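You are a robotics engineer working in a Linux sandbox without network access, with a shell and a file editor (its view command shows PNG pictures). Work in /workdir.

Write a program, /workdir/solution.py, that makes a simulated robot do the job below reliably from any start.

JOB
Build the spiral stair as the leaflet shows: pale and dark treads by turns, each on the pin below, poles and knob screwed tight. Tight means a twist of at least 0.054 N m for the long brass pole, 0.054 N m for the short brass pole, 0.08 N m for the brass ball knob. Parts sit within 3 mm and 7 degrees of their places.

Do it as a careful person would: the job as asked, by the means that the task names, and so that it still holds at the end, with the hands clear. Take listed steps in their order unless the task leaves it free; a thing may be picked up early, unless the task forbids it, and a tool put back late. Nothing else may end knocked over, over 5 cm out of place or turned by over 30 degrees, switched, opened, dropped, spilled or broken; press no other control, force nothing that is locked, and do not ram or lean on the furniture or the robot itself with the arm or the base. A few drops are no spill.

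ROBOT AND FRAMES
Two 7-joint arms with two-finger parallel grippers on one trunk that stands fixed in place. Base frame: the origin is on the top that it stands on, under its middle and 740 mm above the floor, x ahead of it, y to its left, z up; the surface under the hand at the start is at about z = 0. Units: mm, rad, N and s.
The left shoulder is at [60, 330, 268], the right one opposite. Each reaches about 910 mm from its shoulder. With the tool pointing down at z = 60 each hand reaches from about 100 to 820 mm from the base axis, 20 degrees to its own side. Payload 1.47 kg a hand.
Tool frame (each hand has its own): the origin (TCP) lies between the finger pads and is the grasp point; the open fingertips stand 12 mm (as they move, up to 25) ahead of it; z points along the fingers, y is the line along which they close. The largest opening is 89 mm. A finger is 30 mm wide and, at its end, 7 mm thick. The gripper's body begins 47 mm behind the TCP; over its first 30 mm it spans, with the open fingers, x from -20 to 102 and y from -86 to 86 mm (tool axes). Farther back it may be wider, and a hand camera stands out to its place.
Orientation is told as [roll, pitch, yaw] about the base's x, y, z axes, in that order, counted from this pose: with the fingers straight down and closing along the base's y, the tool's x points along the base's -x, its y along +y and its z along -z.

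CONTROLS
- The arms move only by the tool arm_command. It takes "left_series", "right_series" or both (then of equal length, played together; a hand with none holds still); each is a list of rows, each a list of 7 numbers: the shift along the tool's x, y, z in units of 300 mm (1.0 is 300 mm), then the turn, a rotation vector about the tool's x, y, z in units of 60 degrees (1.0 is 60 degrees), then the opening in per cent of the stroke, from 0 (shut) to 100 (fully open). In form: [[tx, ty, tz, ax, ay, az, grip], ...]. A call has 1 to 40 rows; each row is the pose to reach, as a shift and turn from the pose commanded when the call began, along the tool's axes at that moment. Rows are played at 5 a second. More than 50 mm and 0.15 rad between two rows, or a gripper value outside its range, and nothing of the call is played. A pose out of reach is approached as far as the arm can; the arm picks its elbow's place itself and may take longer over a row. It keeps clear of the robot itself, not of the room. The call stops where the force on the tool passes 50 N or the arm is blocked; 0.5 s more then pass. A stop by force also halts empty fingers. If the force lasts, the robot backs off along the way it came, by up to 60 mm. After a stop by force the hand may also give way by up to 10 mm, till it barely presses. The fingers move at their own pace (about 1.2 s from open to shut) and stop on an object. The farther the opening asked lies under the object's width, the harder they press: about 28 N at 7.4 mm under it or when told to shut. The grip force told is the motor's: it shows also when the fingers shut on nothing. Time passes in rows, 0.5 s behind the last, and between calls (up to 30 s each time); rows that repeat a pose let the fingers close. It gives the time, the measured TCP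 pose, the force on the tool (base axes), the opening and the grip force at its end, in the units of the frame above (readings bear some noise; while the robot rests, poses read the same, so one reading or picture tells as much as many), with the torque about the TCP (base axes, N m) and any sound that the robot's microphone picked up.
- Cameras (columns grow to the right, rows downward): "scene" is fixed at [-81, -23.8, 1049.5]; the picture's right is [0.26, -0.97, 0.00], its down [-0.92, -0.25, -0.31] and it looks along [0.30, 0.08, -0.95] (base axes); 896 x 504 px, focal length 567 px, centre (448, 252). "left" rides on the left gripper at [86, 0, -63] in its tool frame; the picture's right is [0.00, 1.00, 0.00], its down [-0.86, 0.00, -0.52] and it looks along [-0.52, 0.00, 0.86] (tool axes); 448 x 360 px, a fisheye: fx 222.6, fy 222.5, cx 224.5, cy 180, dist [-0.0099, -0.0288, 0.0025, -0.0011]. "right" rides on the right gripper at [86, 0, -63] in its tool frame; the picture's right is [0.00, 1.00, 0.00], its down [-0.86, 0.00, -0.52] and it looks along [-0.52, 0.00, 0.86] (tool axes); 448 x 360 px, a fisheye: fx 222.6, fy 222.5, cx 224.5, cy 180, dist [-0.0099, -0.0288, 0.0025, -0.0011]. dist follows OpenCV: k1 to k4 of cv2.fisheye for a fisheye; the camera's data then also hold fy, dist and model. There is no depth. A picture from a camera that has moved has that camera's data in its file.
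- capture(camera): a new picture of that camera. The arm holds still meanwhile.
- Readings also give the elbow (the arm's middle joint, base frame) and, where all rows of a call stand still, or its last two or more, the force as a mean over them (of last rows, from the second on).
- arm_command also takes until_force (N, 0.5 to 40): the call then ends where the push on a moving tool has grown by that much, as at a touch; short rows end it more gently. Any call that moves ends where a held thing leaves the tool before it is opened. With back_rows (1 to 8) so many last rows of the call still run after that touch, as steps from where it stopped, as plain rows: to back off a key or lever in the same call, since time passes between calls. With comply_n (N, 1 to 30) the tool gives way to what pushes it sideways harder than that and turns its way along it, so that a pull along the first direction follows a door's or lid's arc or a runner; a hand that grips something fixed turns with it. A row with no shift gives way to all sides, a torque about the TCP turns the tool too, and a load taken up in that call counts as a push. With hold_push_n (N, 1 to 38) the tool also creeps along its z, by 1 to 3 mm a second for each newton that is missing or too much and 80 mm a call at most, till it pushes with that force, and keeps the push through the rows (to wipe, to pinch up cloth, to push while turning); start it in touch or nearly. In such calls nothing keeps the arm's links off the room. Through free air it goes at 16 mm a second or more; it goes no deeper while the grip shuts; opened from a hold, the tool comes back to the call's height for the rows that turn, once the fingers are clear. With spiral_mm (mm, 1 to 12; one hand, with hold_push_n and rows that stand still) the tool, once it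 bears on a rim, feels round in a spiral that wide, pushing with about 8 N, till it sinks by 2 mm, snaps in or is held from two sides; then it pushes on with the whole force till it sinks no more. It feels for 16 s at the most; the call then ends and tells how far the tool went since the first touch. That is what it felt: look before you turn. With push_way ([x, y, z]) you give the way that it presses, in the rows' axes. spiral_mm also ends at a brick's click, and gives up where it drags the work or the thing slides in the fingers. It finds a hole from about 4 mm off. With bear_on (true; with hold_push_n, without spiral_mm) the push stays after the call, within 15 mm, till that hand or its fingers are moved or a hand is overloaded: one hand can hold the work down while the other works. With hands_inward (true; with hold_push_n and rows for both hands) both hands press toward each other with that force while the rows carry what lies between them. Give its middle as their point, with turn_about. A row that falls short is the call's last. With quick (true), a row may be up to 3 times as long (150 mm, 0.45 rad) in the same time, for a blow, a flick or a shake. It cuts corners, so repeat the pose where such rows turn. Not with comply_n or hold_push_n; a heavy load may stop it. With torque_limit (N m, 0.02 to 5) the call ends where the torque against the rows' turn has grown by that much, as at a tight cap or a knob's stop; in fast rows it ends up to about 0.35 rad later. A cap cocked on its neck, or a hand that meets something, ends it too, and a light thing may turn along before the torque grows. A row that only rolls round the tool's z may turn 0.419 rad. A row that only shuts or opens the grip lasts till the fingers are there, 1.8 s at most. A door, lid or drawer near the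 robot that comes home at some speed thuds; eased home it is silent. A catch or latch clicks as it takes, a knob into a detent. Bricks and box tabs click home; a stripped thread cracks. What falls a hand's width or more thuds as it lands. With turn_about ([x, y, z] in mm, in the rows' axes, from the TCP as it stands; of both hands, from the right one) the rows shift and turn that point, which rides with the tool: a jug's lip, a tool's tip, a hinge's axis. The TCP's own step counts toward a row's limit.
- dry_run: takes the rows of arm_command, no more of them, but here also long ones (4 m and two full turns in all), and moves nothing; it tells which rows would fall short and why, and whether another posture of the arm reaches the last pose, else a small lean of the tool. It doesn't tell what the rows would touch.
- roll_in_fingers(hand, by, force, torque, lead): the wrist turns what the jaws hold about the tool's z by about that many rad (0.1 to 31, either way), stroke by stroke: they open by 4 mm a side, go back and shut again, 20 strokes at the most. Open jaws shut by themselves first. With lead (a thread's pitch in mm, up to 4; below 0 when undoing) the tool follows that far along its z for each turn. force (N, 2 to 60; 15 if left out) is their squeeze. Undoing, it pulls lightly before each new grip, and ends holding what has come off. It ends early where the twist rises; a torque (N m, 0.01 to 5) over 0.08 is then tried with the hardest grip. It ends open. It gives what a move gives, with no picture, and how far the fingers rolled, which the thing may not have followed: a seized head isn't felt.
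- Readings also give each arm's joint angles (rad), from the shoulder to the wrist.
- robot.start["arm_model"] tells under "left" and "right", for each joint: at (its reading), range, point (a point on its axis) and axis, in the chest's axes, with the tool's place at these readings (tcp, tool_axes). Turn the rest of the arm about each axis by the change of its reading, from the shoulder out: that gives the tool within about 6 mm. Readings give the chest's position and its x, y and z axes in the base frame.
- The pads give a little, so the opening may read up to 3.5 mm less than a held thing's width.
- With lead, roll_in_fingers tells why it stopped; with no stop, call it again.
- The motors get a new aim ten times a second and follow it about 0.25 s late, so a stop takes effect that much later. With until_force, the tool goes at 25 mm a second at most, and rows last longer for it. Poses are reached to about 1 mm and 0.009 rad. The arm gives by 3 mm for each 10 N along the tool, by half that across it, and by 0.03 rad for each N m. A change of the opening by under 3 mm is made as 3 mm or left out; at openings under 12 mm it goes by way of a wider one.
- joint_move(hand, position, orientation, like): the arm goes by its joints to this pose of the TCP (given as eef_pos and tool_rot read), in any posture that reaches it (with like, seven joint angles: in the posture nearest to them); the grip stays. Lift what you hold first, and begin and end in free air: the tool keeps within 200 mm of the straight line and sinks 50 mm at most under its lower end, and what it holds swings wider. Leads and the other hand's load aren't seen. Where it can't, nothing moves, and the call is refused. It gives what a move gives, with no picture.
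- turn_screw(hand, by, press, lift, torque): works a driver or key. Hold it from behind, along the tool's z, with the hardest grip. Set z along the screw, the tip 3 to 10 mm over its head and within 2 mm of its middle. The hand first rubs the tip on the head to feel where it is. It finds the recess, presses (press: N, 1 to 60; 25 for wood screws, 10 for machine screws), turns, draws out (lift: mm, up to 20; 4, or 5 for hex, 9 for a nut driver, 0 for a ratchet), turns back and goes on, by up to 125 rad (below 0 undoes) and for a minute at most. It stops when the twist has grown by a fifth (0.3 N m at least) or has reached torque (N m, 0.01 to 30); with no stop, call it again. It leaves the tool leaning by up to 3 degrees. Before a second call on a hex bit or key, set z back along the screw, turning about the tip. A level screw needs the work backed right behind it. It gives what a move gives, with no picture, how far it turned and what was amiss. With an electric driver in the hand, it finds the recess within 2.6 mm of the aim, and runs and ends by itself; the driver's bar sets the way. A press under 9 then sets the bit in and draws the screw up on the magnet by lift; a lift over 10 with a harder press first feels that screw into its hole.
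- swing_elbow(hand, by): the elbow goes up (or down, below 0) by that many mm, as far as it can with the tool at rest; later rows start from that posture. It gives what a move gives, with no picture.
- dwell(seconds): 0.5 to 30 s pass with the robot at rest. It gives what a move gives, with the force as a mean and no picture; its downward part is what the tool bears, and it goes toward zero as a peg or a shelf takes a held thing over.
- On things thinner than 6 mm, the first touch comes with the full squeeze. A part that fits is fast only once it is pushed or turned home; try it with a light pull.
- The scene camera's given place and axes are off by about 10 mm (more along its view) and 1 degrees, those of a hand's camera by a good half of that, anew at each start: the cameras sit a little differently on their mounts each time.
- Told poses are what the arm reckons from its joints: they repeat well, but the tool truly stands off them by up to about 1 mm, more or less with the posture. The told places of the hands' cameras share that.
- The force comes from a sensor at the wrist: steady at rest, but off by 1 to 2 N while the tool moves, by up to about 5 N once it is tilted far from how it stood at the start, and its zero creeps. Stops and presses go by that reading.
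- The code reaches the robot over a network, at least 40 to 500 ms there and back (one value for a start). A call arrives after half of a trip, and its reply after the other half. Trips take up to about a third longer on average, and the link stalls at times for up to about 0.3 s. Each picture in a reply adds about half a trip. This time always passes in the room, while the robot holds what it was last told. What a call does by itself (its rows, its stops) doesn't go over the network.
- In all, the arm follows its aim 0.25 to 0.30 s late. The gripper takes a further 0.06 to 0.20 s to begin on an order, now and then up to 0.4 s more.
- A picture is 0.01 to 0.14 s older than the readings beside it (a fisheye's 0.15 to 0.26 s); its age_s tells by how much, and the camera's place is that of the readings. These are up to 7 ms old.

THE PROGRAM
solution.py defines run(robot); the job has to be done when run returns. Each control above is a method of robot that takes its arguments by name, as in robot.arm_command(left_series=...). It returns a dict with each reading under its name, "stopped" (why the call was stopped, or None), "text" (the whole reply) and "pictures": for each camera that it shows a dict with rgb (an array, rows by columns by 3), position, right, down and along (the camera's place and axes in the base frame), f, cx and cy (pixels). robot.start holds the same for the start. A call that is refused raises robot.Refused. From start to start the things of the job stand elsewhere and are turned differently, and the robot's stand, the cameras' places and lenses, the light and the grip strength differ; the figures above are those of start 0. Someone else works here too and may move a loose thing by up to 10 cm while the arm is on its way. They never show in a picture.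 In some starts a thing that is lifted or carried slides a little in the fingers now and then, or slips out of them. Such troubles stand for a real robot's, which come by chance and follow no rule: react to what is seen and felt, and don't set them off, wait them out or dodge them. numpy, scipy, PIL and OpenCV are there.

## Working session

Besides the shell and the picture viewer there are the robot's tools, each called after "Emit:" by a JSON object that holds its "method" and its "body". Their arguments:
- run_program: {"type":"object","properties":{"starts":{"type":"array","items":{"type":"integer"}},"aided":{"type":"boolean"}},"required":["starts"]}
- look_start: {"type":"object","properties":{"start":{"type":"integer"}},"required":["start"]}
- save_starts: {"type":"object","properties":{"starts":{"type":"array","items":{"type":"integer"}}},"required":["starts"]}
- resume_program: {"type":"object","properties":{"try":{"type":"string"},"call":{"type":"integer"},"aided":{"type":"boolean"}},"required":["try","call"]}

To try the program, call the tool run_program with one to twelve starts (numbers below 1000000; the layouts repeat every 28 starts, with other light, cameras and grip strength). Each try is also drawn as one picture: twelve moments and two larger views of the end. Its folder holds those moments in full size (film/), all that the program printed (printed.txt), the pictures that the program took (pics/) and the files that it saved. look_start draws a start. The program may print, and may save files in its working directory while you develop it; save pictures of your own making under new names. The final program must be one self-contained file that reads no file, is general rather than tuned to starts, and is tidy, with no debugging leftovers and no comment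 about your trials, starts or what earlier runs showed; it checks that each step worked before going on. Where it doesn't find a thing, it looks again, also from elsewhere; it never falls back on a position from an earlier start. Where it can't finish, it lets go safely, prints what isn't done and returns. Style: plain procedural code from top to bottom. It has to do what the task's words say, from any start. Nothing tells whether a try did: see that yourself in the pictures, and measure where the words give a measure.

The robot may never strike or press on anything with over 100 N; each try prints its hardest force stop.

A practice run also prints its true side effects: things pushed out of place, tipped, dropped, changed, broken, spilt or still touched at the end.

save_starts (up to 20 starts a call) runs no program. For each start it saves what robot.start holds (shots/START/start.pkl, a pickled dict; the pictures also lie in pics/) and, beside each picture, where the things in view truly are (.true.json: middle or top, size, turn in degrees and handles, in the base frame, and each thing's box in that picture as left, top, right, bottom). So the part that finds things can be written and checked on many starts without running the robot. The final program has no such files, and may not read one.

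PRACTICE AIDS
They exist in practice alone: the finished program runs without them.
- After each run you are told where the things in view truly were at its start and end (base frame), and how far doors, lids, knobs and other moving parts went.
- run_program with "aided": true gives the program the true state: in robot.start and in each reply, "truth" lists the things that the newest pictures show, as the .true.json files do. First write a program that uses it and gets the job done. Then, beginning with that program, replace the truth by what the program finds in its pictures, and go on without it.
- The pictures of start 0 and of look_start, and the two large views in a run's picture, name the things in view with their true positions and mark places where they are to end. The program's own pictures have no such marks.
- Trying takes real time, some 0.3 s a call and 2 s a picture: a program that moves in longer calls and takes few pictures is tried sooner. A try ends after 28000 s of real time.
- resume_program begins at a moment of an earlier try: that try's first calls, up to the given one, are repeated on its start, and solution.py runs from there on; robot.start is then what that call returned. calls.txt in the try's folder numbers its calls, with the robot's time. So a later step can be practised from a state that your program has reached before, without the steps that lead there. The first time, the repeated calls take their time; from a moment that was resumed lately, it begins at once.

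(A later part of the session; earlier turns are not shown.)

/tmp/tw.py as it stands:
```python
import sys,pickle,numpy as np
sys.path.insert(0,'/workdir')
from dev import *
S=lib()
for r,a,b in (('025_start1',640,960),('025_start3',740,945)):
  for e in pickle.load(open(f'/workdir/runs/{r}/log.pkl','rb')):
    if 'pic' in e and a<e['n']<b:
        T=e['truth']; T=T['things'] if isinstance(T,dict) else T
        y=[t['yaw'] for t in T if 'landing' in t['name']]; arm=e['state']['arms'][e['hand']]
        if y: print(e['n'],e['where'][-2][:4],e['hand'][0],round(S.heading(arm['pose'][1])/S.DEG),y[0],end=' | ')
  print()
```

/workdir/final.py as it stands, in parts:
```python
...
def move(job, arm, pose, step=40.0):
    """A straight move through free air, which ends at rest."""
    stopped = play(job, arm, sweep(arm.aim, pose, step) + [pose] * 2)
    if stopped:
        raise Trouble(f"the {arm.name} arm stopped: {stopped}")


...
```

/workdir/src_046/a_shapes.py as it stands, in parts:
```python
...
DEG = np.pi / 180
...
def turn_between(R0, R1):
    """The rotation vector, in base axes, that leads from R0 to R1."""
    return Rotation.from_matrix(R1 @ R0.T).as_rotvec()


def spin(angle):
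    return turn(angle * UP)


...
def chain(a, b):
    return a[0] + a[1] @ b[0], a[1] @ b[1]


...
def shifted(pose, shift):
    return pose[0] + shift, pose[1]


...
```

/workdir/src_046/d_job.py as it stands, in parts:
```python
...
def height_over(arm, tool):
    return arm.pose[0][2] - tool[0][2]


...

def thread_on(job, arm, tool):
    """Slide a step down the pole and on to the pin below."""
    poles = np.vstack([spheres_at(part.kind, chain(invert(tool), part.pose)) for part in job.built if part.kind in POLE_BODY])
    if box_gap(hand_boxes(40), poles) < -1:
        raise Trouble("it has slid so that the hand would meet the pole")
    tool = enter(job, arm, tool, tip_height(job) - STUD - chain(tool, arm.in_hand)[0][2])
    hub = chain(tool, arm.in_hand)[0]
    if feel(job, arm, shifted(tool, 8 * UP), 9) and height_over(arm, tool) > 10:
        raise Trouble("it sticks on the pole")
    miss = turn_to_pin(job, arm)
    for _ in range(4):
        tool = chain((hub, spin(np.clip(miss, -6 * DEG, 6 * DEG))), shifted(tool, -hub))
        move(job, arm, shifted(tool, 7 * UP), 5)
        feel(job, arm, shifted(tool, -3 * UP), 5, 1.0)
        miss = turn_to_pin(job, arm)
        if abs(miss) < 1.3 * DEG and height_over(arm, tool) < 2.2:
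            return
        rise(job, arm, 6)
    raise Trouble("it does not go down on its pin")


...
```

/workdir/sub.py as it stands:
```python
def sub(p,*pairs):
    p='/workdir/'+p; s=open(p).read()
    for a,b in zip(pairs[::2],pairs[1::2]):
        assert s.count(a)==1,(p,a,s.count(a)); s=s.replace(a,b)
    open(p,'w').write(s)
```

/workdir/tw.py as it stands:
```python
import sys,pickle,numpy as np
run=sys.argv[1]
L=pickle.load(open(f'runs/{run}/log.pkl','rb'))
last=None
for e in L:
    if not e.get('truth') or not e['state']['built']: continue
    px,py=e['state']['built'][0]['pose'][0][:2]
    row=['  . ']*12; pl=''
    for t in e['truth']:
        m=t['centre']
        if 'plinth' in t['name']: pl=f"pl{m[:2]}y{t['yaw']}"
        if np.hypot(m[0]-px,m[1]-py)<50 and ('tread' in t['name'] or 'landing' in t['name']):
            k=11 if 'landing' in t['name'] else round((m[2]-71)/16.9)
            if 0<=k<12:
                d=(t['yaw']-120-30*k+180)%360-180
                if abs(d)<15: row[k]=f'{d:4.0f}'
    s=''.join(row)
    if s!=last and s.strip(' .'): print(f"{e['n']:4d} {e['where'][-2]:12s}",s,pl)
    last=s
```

```bash
cd /workdir && cat t_debug.py | head -80; tail -25 runs/046_start159/calls.txt | cut -c1-220
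```

```text
# ======== development wrapper
import pickle as _pk, time as _tm, traceback as _tb, functools as _ft, copy as _cp
_print=print; _OUT=open('debug.txt','w')
def print(*a): _print(*a,file=_OUT,flush=True)
_LOG=[]; _J=[None]; _T={}
def _r(a,n=1): return np.round(np.array(a,float),n).tolist()
def _ps(p): return f"{_r(p[0])} y{heading(p[1])/DEG:.1f} l{lean(p[1])/DEG:.1f}"
def _state(job):
    f=lambda L:[dict(p.__dict__) for p in L]
    return dict(built=f(job.built),loose=f(job.loose),fixtures=f(job.fixtures),nsteps=len(job.steps),bench=job.bench.middle,
      arms={h:{k:(v if k!='held' else (v and v.kind)) for k,v in a.__dict__.items()} for h,a in job.arms.items()})
class _Rob:
    def __init__(s,r): s.r=r; s.n=0; s.start=r.start; s.Refused=r.Refused; s.last=r.start
    def __getattr__(s,k):
        def f(**kw):
            s.n+=1; rep=getattr(s.r,k)(**kw); s.last=rep
            if k=='capture':
                pic=dict(rep['pictures'][kw['camera']]); pic['rgb']=np.array(pic['rgb'])
                _LOG.append(dict(n=s.n,hand=kw['camera'],pic=pic,truth=rep.get('truth'),state=_cp.deepcopy(_state(_J[0])),where=[x.name for x in _tb.extract_stack()[-6:-1]]))
            if (k=='roll_in_fingers' and rep.get('stopped')) or 'spiral_mm' in kw or (rep.get('stopped') and not ('until_force' in kw and 'as much as was asked' in rep['stopped'])) or 'out of reach' in rep.get('text',''):
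                print('   ',s.n,k,[l[:230] for l in rep['text'].split('\n') if not l.startswith(('left_','right_','chest','left j','right j'))],rep.get('left_eef_pos'),rep.get('right_eef_pos'))
            snd=[l for l in rep.get('text','').split('\n') if 'sound' in l.lower() or 'heard' in l.lower()]
            if snd: print('    SOUND',s.n,k,snd)
            return rep
        return f
def _wrap(name,after):
    f=globals()[name]
    @_ft.wraps(f)
    def g(*a,**k):
        before=_cp.deepcopy(a[1].in_hand) if name=='see_load' else _tm.process_time()
        r=f(*a,**k); s=after(r,before,*a,**k)
        if s: print(f'  [{_J[0].robot.n}] {name}',s)
        return r
    globals()[name]=g
_take=take_readings
def take_readings(job,reply):
    _J[0]=job; return _take(job,reply)
_Q=[]
_bf=best_fit
def best_fit(*a,**k):
    r=_bf(*a,**k); _Q.append(r.quality); _T['fit']=r; return r
_wrap('take_stock',lambda r,t,job,v,sp=(): f"{r} {len(v)}v {_tm.process_time()-t:.0f}s stair {_ps(job.built[0].pose)} "+' '.join(f"{p.kind[:3]}{p.quality:.2f}"+(('P' if p.pale else 'D') if p.kind=='tread' else '')+(f"/l{lean(p.pose[1])/DEG:.0f}" if lean(p.pose[1])>.4 else '') for p in job.loose))
_wrap('choose',lambda r,t,job,st: f"{st.name}: {_ps(r[0].pose)} {_tm.process_time()-t:.1f}s "+' > '.join(f"{m.arm.name} y{heading(m.grip.pose[1])/DEG:.0f} l{180-lean(m.grip.pose[1])/DEG:.0f} w{m.grip.width}"+('' if m.on_stair else ' to '+_ps(m.goal)) for m in r[1]))
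_wrap('pick_up',lambda r,t,job,arm,part,grip: f"{_ps(part.pose)} q{_Q[-1]:.2f} w{arm.width}")
_wrap('see_load',lambda r,b,job,arm,view: f"q{_Q[-2]:.2f}/{_Q[-1]:.2f} d{_r(arm.in_hand[0]-b[0])} r{_r(turn_between(b[1],arm.in_hand[1])/DEG)} w{arm.width}")
_wrap('line_up',lambda r,t,job,arm,st,seat: f"stair {_ps(job.built[0].pose)} axis {_r(chain(r,arm.in_hand)[0])} tool {_ps(r)}")
_wrap('feel',lambda r,t,job,arm,pose,force,step=4: (f"{r} off {_r(arm.pose[0]-pose[0])} F{_r(arm.force)} w{arm.width}" if r or step<=1 else None))
_wrap('check_seated',lambda r,t,job,part,view: f"q{_Q[-1]:.2f} d{_r(_T['fit'].pose[0]-part.pose[0])} r{_r(turn_between(part.pose[1],_T['fit'].pose[1])@part.pose[1]/DEG)}")
_wrap('turn_to_pin',lambda r,t,job,arm: f"{r/DEG:.2f} q{_Q[-1]:.2f} below y{heading(_T['fit'].pose[1])/DEG:.1f} z{arm.pose[0][2]:.1f}")
_wrap('find_fallen',lambda r,t,v,kind,spot,known: f"{kind} at {_r(spot,0)}: "+(f"{_ps(r.pose)} q{r.quality:.2f}" if r else 'none'))
_wrap('left_on_pole',lambda r,t,job,v,kind: f"{bool(r)} {_ps(_T['fit'].pose)} q{_Q[-1]:.2f}")
_ds=do_step
def do_step(job,step):
    _LOG.append(dict(n=job.robot.n,state=_cp.deepcopy(_state(job)),where=['step',step.name])); return _ds(job,step)
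def _restore(rob,run_name,n):
    L=_pk.load(open(f'/workdir/runs/{run_name}/log.pkl','rb')); st=[e for e in L if e['n']<=n][-1]['state']; R=Record
    job=R(robot=rob,built=[R(**p) for p in st['built']],loose=[R(**p) for p in st['loose']],fixtures=[R(**p) for p in st['fixtures']],bench=bench_round(*st['bench']),arms={h:R(**a) for h,a in st['arms'].items()},steps=leaflet()[-st['nsteps']:],failed=[],blocked=[],margin=4,last=None)
    for a in job.arms.values():
        if a.held: a.held=min((p for p in job.loose if p.kind==a.held),key=lambda p:0)
    _J[0]=job; rob.n=n
    if 'left_eef_pos' in rob.start: take_readings(job,rob.start)
    return job
_run=run
def run(robot):
    t=_tm.time(); rob=_Rob(robot)
    try: _run(rob)
    except Exception: print(_tb.format_exc()[-900:])
    print('calls',rob.n,'real',round(_tm.time()-t),'robot',rob.last.get('time'))
    _pk.dump(_LOG,open('log.pkl','wb'))
    _OUT.close(); _print('END calls',rob.n,'real',round(_tm.time()-t),'left',len(_J[0].steps))
861 1888.5 s capture
862 1890.9 s arm_command
863 1894.8 s arm_command
864 1896.7 s arm_command
865 1898.6 s arm_command
866 1900.4 s arm_command
867 1903.0 s arm_command
868 1905.1 s joint_move
869 1907.2 s joint_move
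870 1909.3 s joint_move
871 1910.5 s arm_command
872 1910.7 s capture
873 1912.9 s arm_command
874 1914.2 s arm_command
875 1915.4 s arm_command
876 1919.8 s arm_command
877 1921.0 s arm_command
878 1923.1 s arm_command
879 1982.5 s roll_in_fingers
880 2043.0 s roll_in_fingers
881 2078.7 s roll_in_fingers
882 2080.2 s arm_command
883 2082.1 s arm_command
884 2084.0 s joint_move
885 2085.2 s arm_command
```

```bash
cd /workdir && for s in 161 167 168 169 170 171 172 173 174 175 176; do echo $s; python tw.py 046_start$s | tail -1; done
```

```text
161
 629 line_up         0   0   0   1   1   1   1   1   1   1   1   1 
167
 633 line_up        -1   0   0   1   0   0   0   0   0   0   0  -1 
168
 579 mount           0   1   1   2   2   2   2   2   2   2   2   2 
169
 564 put_down       -1  -1  -1  -1  -1  -1  -1  -1  -1  -1  -1  -2 pl[324.0, -129.0]y-90.0
170
 639 pick_up         0   0   1   2   2   2   1   1   1   1   1   1 
171
 658 line_up         0   0   1   2   1   1   1   1   1   1   1   1 
172
 709 line_up         0   0   0   0   0   0   0   0   0   0   0   0 
173
 619 pick_up         0   0   1   2   2   1   1   1   1   1   1   1 
174
 592 put_down        0   1   2   2   2   2   2   2   2   2   2   2 
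175
 660 put_down        0   0   0   0   0   0   0   0   0   0   0   0 
176
 567 put_down        0   0   0   0   0  -1  -1  -1  -1  -1  -1  -1 pl[324.0, -80.0]y-90.0
```

```bash
cd /workdir && grep -n "tread 7" runs/046_start171/debug.txt | cut -c1-250; awk '/choose tread 7/{c++} c>=1' runs/046_start171/debug.txt | head -48 | cut -c1-330
```

```text
93:  [295] choose tread 7: [434.7, 70.1, 11.4] y-14.6 l0.8 0.2s left y-165 l28 w24
106:tread 7: the left arm stopped: it fell short; lining it up again
107:tread 7: no clear way for the left arm
111:  [380] choose tread 7: [391.5, 75.0, 10.4] y-0.2 l0.7 0.4s right y-165 l28 w24
126:tread 7 is on
  [295] choose tread 7: [434.7, 70.1, 11.4] y-14.6 l0.8 0.2s left y-165 l28 w24
  [309] pick_up [435.5, 69.9, 10.5] y-14.6 l0.2 q0.87 w24.0
  [313] see_load q0.84/0.84 d[-0.5, 0.8, 1.2] r[0.1, 0.6, -0.7] w24.0
  [313] line_up stair [325.3, -80.3, 10.0] y1.4 l0.0 axis [325.0, -80.7, 141.0] tool [314.8, -69.8, 172.7] y135.9 l152.3
  [317] feel False off [0.0, 0.1, -0.5] F[0.2, -1.1, 0.5] w24.0
  [319] see_load q0.85/0.86 d[-1.4, -0.1, -0.6] r[0.8, -6.0, -0.4] w24.0
  [319] turn_to_pin 0.44 q0.72 below y-87.8 z181.1
  [321] feel True off [-0.1, 0.8, 5.5] F[-0.1, 0.0, 0.5] w24.0
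  [322] see_load q0.88/0.88 d[1.2, 0.0, 0.3] r[0.1, 4.0, -0.0] w24.0
  [322] turn_to_pin 0.17 q0.78 below y-86.9 z175.2
  [325] feel True off [0.2, -0.1, 10.8] F[-0.8, 1.0, 0.5] w24.0
  [326] see_load q0.83/0.84 d[-1.0, -0.0, -1.0] r[0.2, -5.0, -0.2] w24.0
  [326] turn_to_pin -0.32 q0.73 below y-88.2 z180.5
tread 7: the left arm stopped: it fell short; lining it up again
tread 7: no clear way for the left arm
  [338] see_load q0.84/0.84 d[-1.1, 0.4, -0.7] r[0.8, -3.4, -0.5] w24.0
  [341] feel True off [0.4, -0.2, 6.7] F[0.5, -0.4, 0.9] w24.0
  [380] take_stock True 9v 41s stair [324.7, -79.4, 10.0] y1.3 l0.0 tre0.87P tre0.86P tre0.83P tre0.77D lan0.72 tre0.70D sho0.52 kno0.76/l81
  [380] choose tread 7: [391.5, 75.0, 10.4] y-0.2 l0.7 0.4s right y-165 l28 w24
  [390] pick_up [391.3, 76.5, 10.1] y-0.4 l0.5 q0.85 w24.0
  [394] see_load q0.80/0.80 d[-1.7, -0.1, -0.6] r[-0.0, -0.0, -0.1] w24.0
  [394] line_up stair [324.8, -78.5, 10.0] y1.2 l0.0 axis [324.0, -78.0, 141.0] tool [314.2, -68.8, 171.4] y136.2 l151.9
  [398] feel True off [-0.1, 0.3, 6.0] F[-1.0, -0.9, 0.6] w24.0
  [401] feel True off [0.1, -0.1, 6.8] F[-0.9, -0.4, 0.1] w24.0
  [404] feel True off [-0.3, -0.3, 6.8] F[-0.6, -0.8, 0.1] w24.0
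  [407] feel True off [0.4, -0.1, 6.6] F[-0.4, -0.8, 0.7] w24.0
  [410] feel False off [0.0, -0.0, 0.2] F[-0.3, -0.9, -0.3] w24.0
  [412] see_load q0.87/0.87 d[0.2, 0.3, 0.3] r[0.0, -0.2, -0.0] w24.0
  [412] turn_to_pin 1.48 q0.76 below y-87.9 z179.6
  [414] feel True off [0.5, 0.2, 3.6] F[-0.3, -1.3, 1.0] w24.0
  [415] see_load q0.86/0.86 d[0.3, -0.1, -0.0] r[-0.2, 1.8, 0.0] w24.0
  [415] turn_to_pin -0.09 q0.78 below y-87.9 z172.0
  [418] check_seated q0.84 d[-1.2, -0.5, 0.8] r[-1.0, 0.2, 1.2]
tread 7 is on
  [418] choose short pole: [381.3, 264.7, 10.1] y-0.0 l0.2 0.2s left y30 l0 w12
  [433] pick_up [382.7, 265.6, 10.0] y-0.0 l0.2 q0.61 w12.1
  [437] see_load q0.62/0.65 d[-0.4, -0.3, -0.0] r[-0.0, 0.5, 0.0] w12.1
  [437] line_up stair [325.5, -79.3, 10.0] y1.8 l0.0 axis [325.2, -79.3, 158.0] tool [324.3, -79.5, 235.3] y30.1 l179.6
  [441] feel True off [0.7, 0.3, 2.4] F[0.8, 0.5, 1.9] w12.1
  [443] feel True off [-0.3, -0.5, 3.4] F[0.2, -0.2, 1.7] w12.1
    445 roll_in_fingers ['time: 1019.8', 'fingers rolled: 1.885', 'strokes: 3', 'stopped: the twist at the wrist rose to the torque asked for'] [324.6, -78.4, 234.9] [330.6, -478.1, 249.9]
short pole is on
  [447] choose tread 8: [380.7, 201.5, 10.0] y-151.2 l0.8 0.3s left y-150 l28 w24
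  [456] pick_up [381.0, 202.3, 9.5] y-151.3 l0.2 q0.77 w24.0
  [462] see_load q0.77/0.80 d[-0.2, 1.2, -0.1] r[0.3, -1.0, 0.4] w24.0
  [462] line_up stair [325.0, -80.4, 10.0] y1.7 l0.0 axis [325.2, -80.9, 158.0] tool [309.6, -79.9, 187.7] y-178.2 l151.0
  [466] feel False off [-0.3, 0.3, -0.6] F[0.1, 0.1, 1.4] w24.0
  [468] see_load q0.69/0.69 d[-0.8, 0.2, 0.6] r[-0.3, 1.0, -0.5] w24.0
```

```bash
cd /workdir && cat src/c_motion.py
```

```text
# ---------------------------------------------------------------- the arms and the room round them

def make_arm(start, name):
    model, chest = start["arm_model"][name], np.array(start["chest position"])
    axes = np.array(model["axis"], float)
    u, _, vt = np.linalg.svd(np.array(model["tool_axes"], float).T)
    return Record(name=name, side=1 if name == "right" else -1, at=np.array(model["at"]), limits=np.array(model["range"]),
                  points=np.array(model["point"]) + chest, axes=axes / norm(axes)[:, None],
                  tool=(np.array(model["tcp"]) + chest, u @ vt), mount=np.zeros(6), grip=100.0, held=None, parked=False)


def forward(arm, q):
    """The tool's pose and the joints' points and axes at these joint angles."""
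    shift, R, points, axes = np.zeros(3), np.eye(3), [], []
    for point, axis, change in zip(arm.points, arm.axes, q - arm.at):
        points.append(R @ point + shift)
        axes.append(R @ axis)
        step = turn(axis * change)
        shift, R = shift + R @ (point - step @ point), R @ step
    return chain((shift, R), arm.tool), np.array(points), np.array(axes)


def solve(arm, pose, q, free=range(7)):
    """The joint angles nearest to q that reach a pose, or None."""
    q, free = np.array(q, float), list(free)
    for _ in range(30):
        (p, R), points, axes = forward(arm, q)
        error = np.r_[(pose[0] - p) / 300, turn_between(R, pose[1])]
        if norm(error) < 2e-3:
            return q
        J = np.c_[np.cross(axes, p - points) / 300, axes].T[:, free]
        change = J.T @ np.linalg.solve(J @ J.T + 1e-4 * np.eye(6), error)
        q[free] += change * min(1, 0.5 / abs(change).max())
    return None


def posture(arm, pose):
    """The joint angles with the elbow up that reach a pose, or None."""
    wrist = pose[0] - 250 * pose[1][:, 2] - arm.points[0]
    bearing = np.arctan2(wrist[1], wrist[0])
    guess = [bearing * arm.side, 0.2, 0, 1.8, 0, 1.2, arm.side * (bearing - heading(pose[1]) - np.pi)]
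    q = solve(arm, pose, guess, (0, 1, 3, 4, 5, 6))
    if q is not None:
        q[6] = wrap(q[6])
    return q


def within_limits(arm, q, margin):
    return q is not None and bool(np.all((q > arm.limits[:, 0] + margin) & (q < arm.limits[:, 1] - margin)))


def link_spheres(arm, q):
    """Spheres over the arm: nine on the column, shoulder and upper arm, then the elbow, forearm and wrist.
    The shoulder bulges inward, the elbow and the wrist outward."""
    (tcp, R), points, axes = forward(arm, q)
    shoulder, elbow, wrist, flange = points[1], points[3], points[5], tcp - 160 * R[:, 2]
    forearm = axes[4] * np.sign(axes[4] @ (wrist - elbow))
    bend, out = wrist - 250 * forearm, -arm.side * axes
    links = [(shoulder * [1, 1, 0], shoulder - 90 * UP, 4, 66),
             (shoulder - 75 * out[1], (2 * shoulder + elbow) / 3 - 75 * out[1], 2, 55),
             (shoulder, (shoulder + elbow) / 2, 3, 78), ((shoulder + 3 * elbow) / 4, elbow, 2, 78),
             (elbow + 80 * out[3], bend + 80 * out[3], 3, 48), (bend, wrist, 6, 56),
             (wrist + 55 * out[5] - 90 * forearm, wrist + 68 * out[5], 3, 46),
             (flange - 95 * R[:, 2], flange - 10 * R[:, 2], 3, 50)]
    return np.array([[*middle, r] for a, b, n, r in links for middle in np.linspace(a, b, n)])


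def hand_corners(boxes):
    return np.vstack([boxes[:, [i, j, k]] for i in (0, 1) for j in (2, 3) for k in (4, 5)])


def box_gap(boxes, spheres):
    beyond = np.maximum(boxes[:, 0::2] - spheres[:, None, :3], spheres[:, None, :3] - boxes[:, 1::2])
    return (norm(np.maximum(beyond, 0)) + np.minimum(beyond.max(2), 0) - spheres[:, 3:]).min()


def sphere_gap(a, b):
    return (cdist(a[:, :3], b[:, :3]) - a[:, 3:] - b[:, 3]).min()


def bench_round(x, y, cloths=True):
    """What the arms keep out of round a plinth at (x, y): boxes, and the leaning leaflet with its side edges."""
    far = 2000
    boxes = [[-far, far, -far, far, -far, -1],                          # the bench
             [x - 125, x + 220, y - 400, y + 400, -far, MAT_TOP - 1],   # the mat
             [x + 385, far, -far, far, -far, far],                      # the wall behind
             [-far, far, -far, y - 650, -far, far],                     # the wall on the right
             [x + 200, far, -far, far, 590, far],                       # the shelf
             [-far, 70, -50, 50, -far, 95], [-far, 20, -40, 40, -far, far]]   # the scene camera's post
    if cloths:   # they lie beside the mat
        boxes += [[x - 150, far, y + 450, far, -far, 45], [x - 150, far, y + 490, far, -far, 100],
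                  [x - 100, far, -far, y - 425, -far, 60]]
    edges = [[x + 221 + 0.485 * up, y + side, 0.875 * up, 7] for side in (-236, 220) for up in range(0, 310, 12)]
    return Record(boxes=np.array(boxes, float), edges=np.array(edges), middle=np.array([x, y]))


def partner(job, arm):
    return job.arms[HANDS[arm.name == "right"]]


def things(job):
    return job.built + job.loose + job.fixtures


def obstacles(job, arm, without=()):
    """Spheres over the things that stand about and over the other arm."""
    other = partner(job, arm)
    hand = outward(other.aim, np.array([[0, 0, 0], [0, -35, -50], [0, 35, -50], [60, 0, -80], [-10, 0, -110]], float))
    parts = [spheres_at(part.kind, part.pose) for part in things(job) if not any(part is out for out in (arm.held, *without))]
    return np.vstack(parts + [job.bench.edges, link_spheres(other, other.q) + [0, 0, 0, 40], np.c_[hand, np.full(5, 70)]])


def clearance(job, arm, q, pose, width, cloud, load=None):
    """The smallest gap round the arm, its hand and the hand's load (spheres in the tool's axes)."""
    boxes, links = hand_boxes(width), link_spheres(arm, q)
    corners = outward(pose, hand_corners(boxes))
    probes = np.vstack([np.c_[corners, np.zeros(len(corners))], links[8:]])
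    near = np.vstack([cloud[norm(cloud[:, :3] - pose[0]) < 200 + cloud[:, 3]], links[:9] + [0, 0, 0, 10]])
    gaps = [box_gap(boxes, np.c_[inward(pose, near[:, :3]), near[:, 3]]), sphere_gap(links[8:], cloud) - 10,
            sphere_gap(links[18:], links[:8]) + 20]
    if load is not None:
        carried = np.c_[outward(pose, load[:, :3]), load[:, 3]]
        probes = np.vstack([probes, carried])
        gaps.append(sphere_gap(carried, near))
    x, y, z = (probes[:, :3] - [*job.bench.middle, 0]).T
    gaps.append((np.max([(215 - x) * 0.875 + z * 0.485, z - 270, y - 225, -241 - y], 0) - probes[:, 3]).min())   # the leaflet
    probes[:len(corners), 2] += 4 * (inward(pose, corners)[:, 2] > 0)   # the fingertips may come close to the bench
    return min(*gaps, box_gap(job.bench.boxes, probes))


# ---------------------------------------------------------------- moving

def take_readings(job, reply):
    for arm in job.arms.values():
        arm.pose = np.array(reply[arm.name + "_eef_pos"], float), tool_axes(*reply[arm.name + "_tool_rot"])
        arm.q = np.array(reply[arm.name + "_joint angles"], float)
        arm.width = reply[arm.name + "_gripper_width"]
        arm.force = np.array(reply[arm.name + "_ft_force"], float)
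    return reply


def at_pose(a, b, mm=3.0, angle=0.025):
    return norm(a[0] - b[0]) < mm and norm(turn_between(a[1], b[1])) < angle


def sweep(start, end, step=40.0):
    """Poses along the straight way from start to end, a row apart."""
    shift, swing = end[0] - start[0], turn_between(start[1], end[1])
    rows = int(max(norm(shift) / step, norm(swing) / 0.13)) + 1
    return [(start[0] + share * shift, turn(share * swing) @ start[1]) for share in np.arange(1, rows + 1) / rows]


def after_moving(job, arm, reply):
    take_readings(job, reply)
    arm.parked = False
    if arm.held and "left the tool" in (reply["stopped"] or ""):
        arm.aim = arm.pose
        raise Trouble(f"the {release(job, arm).kind} slipped out of the fingers")
    return reply


def release(job, arm):
    """Note that the hand no longer holds its part, which now rests on whatever was below it."""
    part, arm.held = arm.held, None
    part.pose = chain(arm.pose, arm.in_hand)
    others = np.vstack([spheres_at(other.kind, other.pose) for other in things(job) if other is not part])
    while (part.pose[0][2] + lowest(part.kind, part.pose[1]) > MAT_TOP + 5
           and sphere_gap(spheres_at(part.kind, part.pose), others) > 0):
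        part.pose = shifted(part.pose, -5 * UP)
    return part


def play(job, arm, poses, **options):
    """Send poses to an arm as rows. Returns why it stopped, or None."""
    while poses:
        batch, poses = poses[:40], poses[40:]
        rows = [[*(inward(arm.aim, p) / 300), *(turn_between(arm.aim[1], R) @ arm.aim[1] / (60 * DEG)), arm.grip]
                for p, R in batch]
        reply = after_moving(job, arm, job.robot.arm_command(**{arm.name + "_series": np.array(rows).tolist()}, **options))
        arm.aim = arm.pose if reply["stopped"] or "out of reach" in reply["text"] else batch[-1]
        if reply["stopped"] or not at_pose(arm.pose, batch[-1], 5.0, 0.04):
            return reply["stopped"] or "it fell short"
    return None


def move(job, arm, pose, step=40.0):
    """A straight move through free air, which ends at rest."""
    stopped = play(job, arm, sweep(arm.aim, pose, step) + [pose] * 2)
    if stopped:
        raise Trouble(f"the {arm.name} arm stopped: {stopped}")


def feel(job, arm, pose, force, step=4.0):
    """A straight move that ends at a touch. Returns whether something stopped it."""
    return play(job, arm, sweep(arm.aim, pose, step), until_force=force) is not None


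def set_grip(job, arm, percent):
    arm.grip = float(percent)
    play(job, arm, [arm.aim] * 3)


def line_gap(job, arm, q, poses, width, cloud, load=None):
    """The smallest gap along poses that are played as rows, and the joint angles at their end."""
    gap = np.inf
    for pose in poses:
        q = solve(arm, pose, q)
        if not within_limits(arm, q, 0.03) or np.hypot(q[1], q[5]) < 0.3:   # shoulder and wrist both straight: singular
            return -np.inf, None
        gap = min(gap, clearance(job, arm, q, pose, width, cloud, load))
    return gap, q


def crowding(job, arm, stops, width, cloud, load, least, margin, worst):
    """How much a way through these joint angles comes within a margin of things; endless if that is worse than
    the worst, or where less than the least gap is left."""
    if not all(within_limits(arm, q, 0.05) for q in stops[1:]):
        return np.inf
    total = 0.0
    for a, b in zip(stops, stops[1:]):
        done, length = 0.0, abs(b - a).max()
        while done < length:
            q = a + (b - a) * done / length
            gap = clearance(job, arm, q, forward(arm, q)[0], width, cloud, load)
            stride = np.clip(gap / 400, 0.015, 0.08)
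            done, total = done + stride, total + stride * max(margin - gap, 0) ** 2
            if gap < least or total >= worst:
                return np.inf
    return total


SWERVES = np.random.default_rng(0).uniform(-1, 1, (40, 7)) * [0.9, 0.6, 0.5, 0.4, 0.5, 0.5, 0.5]


def bulk(job, arm):
    """What a way has to allow for: the hand's opening, the obstacles and the hand's load."""
    return max(arm.width, arm.grip * 0.89), obstacles(job, arm), arm.held and spheres_at(arm.held.kind, arm.in_hand)


def find_route(job, arm, goal, least=5.0, margin=0.0, swerves=([0, -0.35, 0, 0.25, 0, 0, 0],)):
    """The lowest way to a pose that keeps a margin, or else the roomiest: straight up, across by the joints
    (directly or with a swerve), straight down. None if there is none."""
    width, cloud, load = bulk(job, arm)
    q_goal = posture(arm, goal)
    if not within_limits(arm, q_goal, 0.08):
        return None
    at_start, at_goal = (clearance(job, arm, q, pose, width, cloud, load) - 3 for q, pose in ((arm.q, arm.aim), (q_goal, goal)))
    best, worst = None, np.inf
    for height in [goal[0][2]] + [h for h in range(120, 481, 40) if h > goal[0][2] + 10]:
        top, over = (shifted(pose, max(height - pose[0][2], 0) * UP) for pose in (arm.aim, goal))
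        rising, q_top = line_gap(job, arm, arm.q, sweep(arm.aim, top, 25), width, cloud, load)
        q_over = posture(arm, over)
        if rising < min(at_start, 3) or not within_limits(arm, q_over, 0.08):
            continue
        if line_gap(job, arm, q_over, sweep(over, goal, 25), width, cloud, load)[0] < np.clip(at_goal, 1, 3):
            continue
        for via in [[]] + [[(q_top + q_over) / 2 + swerve] for swerve in swerves]:
            stops = [q_top] + via + [q_over]
            cost = crowding(job, arm, stops, width, cloud, load, min(least, at_start), margin, 0.8 * worst)
            if cost == 0:
                return top, stops, over
            if cost < worst:
                best, worst = (top, stops, over), cost
    return best


def hop(job, arm, q, pose):
    """Move by the joints to a pose, in the posture of these joint angles."""
    angles = Rotation.from_matrix(pose[1] @ tool_axes(0, 0, 0).T).as_euler("xyz")
    try:
        reply = job.robot.joint_move(hand=arm.name, position=pose[0].tolist(), orientation=angles.tolist(), like=q.tolist())
    except job.robot.Refused as refusal:
        raise Trouble(f"the {arm.name} arm cannot go there: {refusal}")
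    after_moving(job, arm, reply)
    arm.aim = pose if at_pose(arm.pose, pose) else arm.pose
    if reply["stopped"]:
        raise Trouble(f"the {arm.name} arm stopped: {reply['stopped']}")


def draw_in(job, arm):
    """Lift an arm a little by its joints, the roomiest way: at the end of its reach it cannot go straight up."""
    width, cloud, load = bulk(job, arm)
    least = min(clearance(job, arm, arm.q, arm.aim, width, cloud, load) - 3, 2)
    ends = np.clip(arm.q + [0, -0.4, 0, 0.45, 0, 0, 0] + 0.3 * SWERVES, arm.limits[:, 0] + 0.2, arm.limits[:, 1] - 0.2)
    costs = [crowding(job, arm, [arm.q, q], width, cloud, load, least, 40, np.inf) for q in ends]
    if min(costs) < np.inf:
        q = ends[np.argmin(costs)]
        hop(job, arm, q, forward(arm, q)[0])


def travel(job, arm, goal, detour=True):
    """Bring a hand, with what it holds, to a pose in free air; by way of its resting place if need be."""
    route = find_route(job, arm, goal, 2.0, 15.0) or find_route(job, arm, goal, 2.0, 15.0, SWERVES)
    if route is None and detour:
        for _ in range(3):
            if find_route(job, arm, rest_pose(job, arm), 2.0, 0.0, SWERVES):
                break
            draw_in(job, arm)
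        travel(job, arm, rest_pose(job, arm), False)
        return travel(job, arm, goal, False)
    if route is None:
        raise Trouble(f"no clear way for the {arm.name} arm")
    top, stops, over = route
    if not at_pose(arm.aim, top):
        move(job, arm, top)
    hops = [q for a, b in zip(stops, stops[1:]) for q in np.linspace(a, b, int(abs(b - a).max() / 1.3) + 2)[1:]]
    for q, pose in zip(hops, [forward(arm, q)[0] for q in hops[:-1]] + [over]):
        hop(job, arm, q, pose)
    move(job, arm, goal)


def camera_over(xy, height, pitch, yaw):
    """The tool's pose that puts its camera at a height over a spot."""
    R = tool_axes(0, pitch, yaw)
    return np.array([*xy, height]) - R @ [86, 0, -63], R


def rest_pose(job, arm):
    x, y = job.bench.middle
    return np.array([x + 5, y - arm.side * 400, 250]), tool_axes(0, 0, -arm.side * 130 * DEG)


def park(job, arm):
    if not arm.parked:
        travel(job, arm, rest_pose(job, arm))
        arm.parked = True
```

```bash
cd /workdir && python - <<'E'
from sub import sub
sub('src/d_job.py',
'''def thread_on(job, arm, tool):
    """Slide a step down the pole and on to the pin below."""''',
'''def swung(tool, hub, angle):
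    return chain((hub, spin(angle)), shifted(tool, -hub))


def thread_on(job, arm, tool):
    """Slide a step down the pole and on to the pin below, and turn it back by the pins' play, which would add up."""''',
'''    hub = chain(tool, arm.in_hand)[0]
''','''    hub, square = chain(tool, arm.in_hand)
''',
'''        tool = chain((hub, spin(np.clip(miss, -6 * DEG, 6 * DEG))), shifted(tool, -hub))
''','''        tool = swung(tool, hub, np.clip(miss, -6 * DEG, 6 * DEG))
''',
'''height_over(arm, tool) < 2.2:
            return
''','''height_over(arm, tool) < 2.2:
            twist = turn_between(square, chain(arm.pose, arm.in_hand)[1])[2]
            move(job, arm, swung(arm.aim, hub, -np.clip(twist + 0.5 * DEG, 0, 2 * DEG)))
            return
''')
E
grep -n "def turn_between" -A4 src/a_shapes.py; ./build.sh
```

```text
30:def turn_between(R0, R1):
31-    """The rotation vector, in base axes, that leads from R0 to R1."""
32-    return Rotation.from_matrix(R1 @ R0.T).as_rotvec()
33-
34-
```

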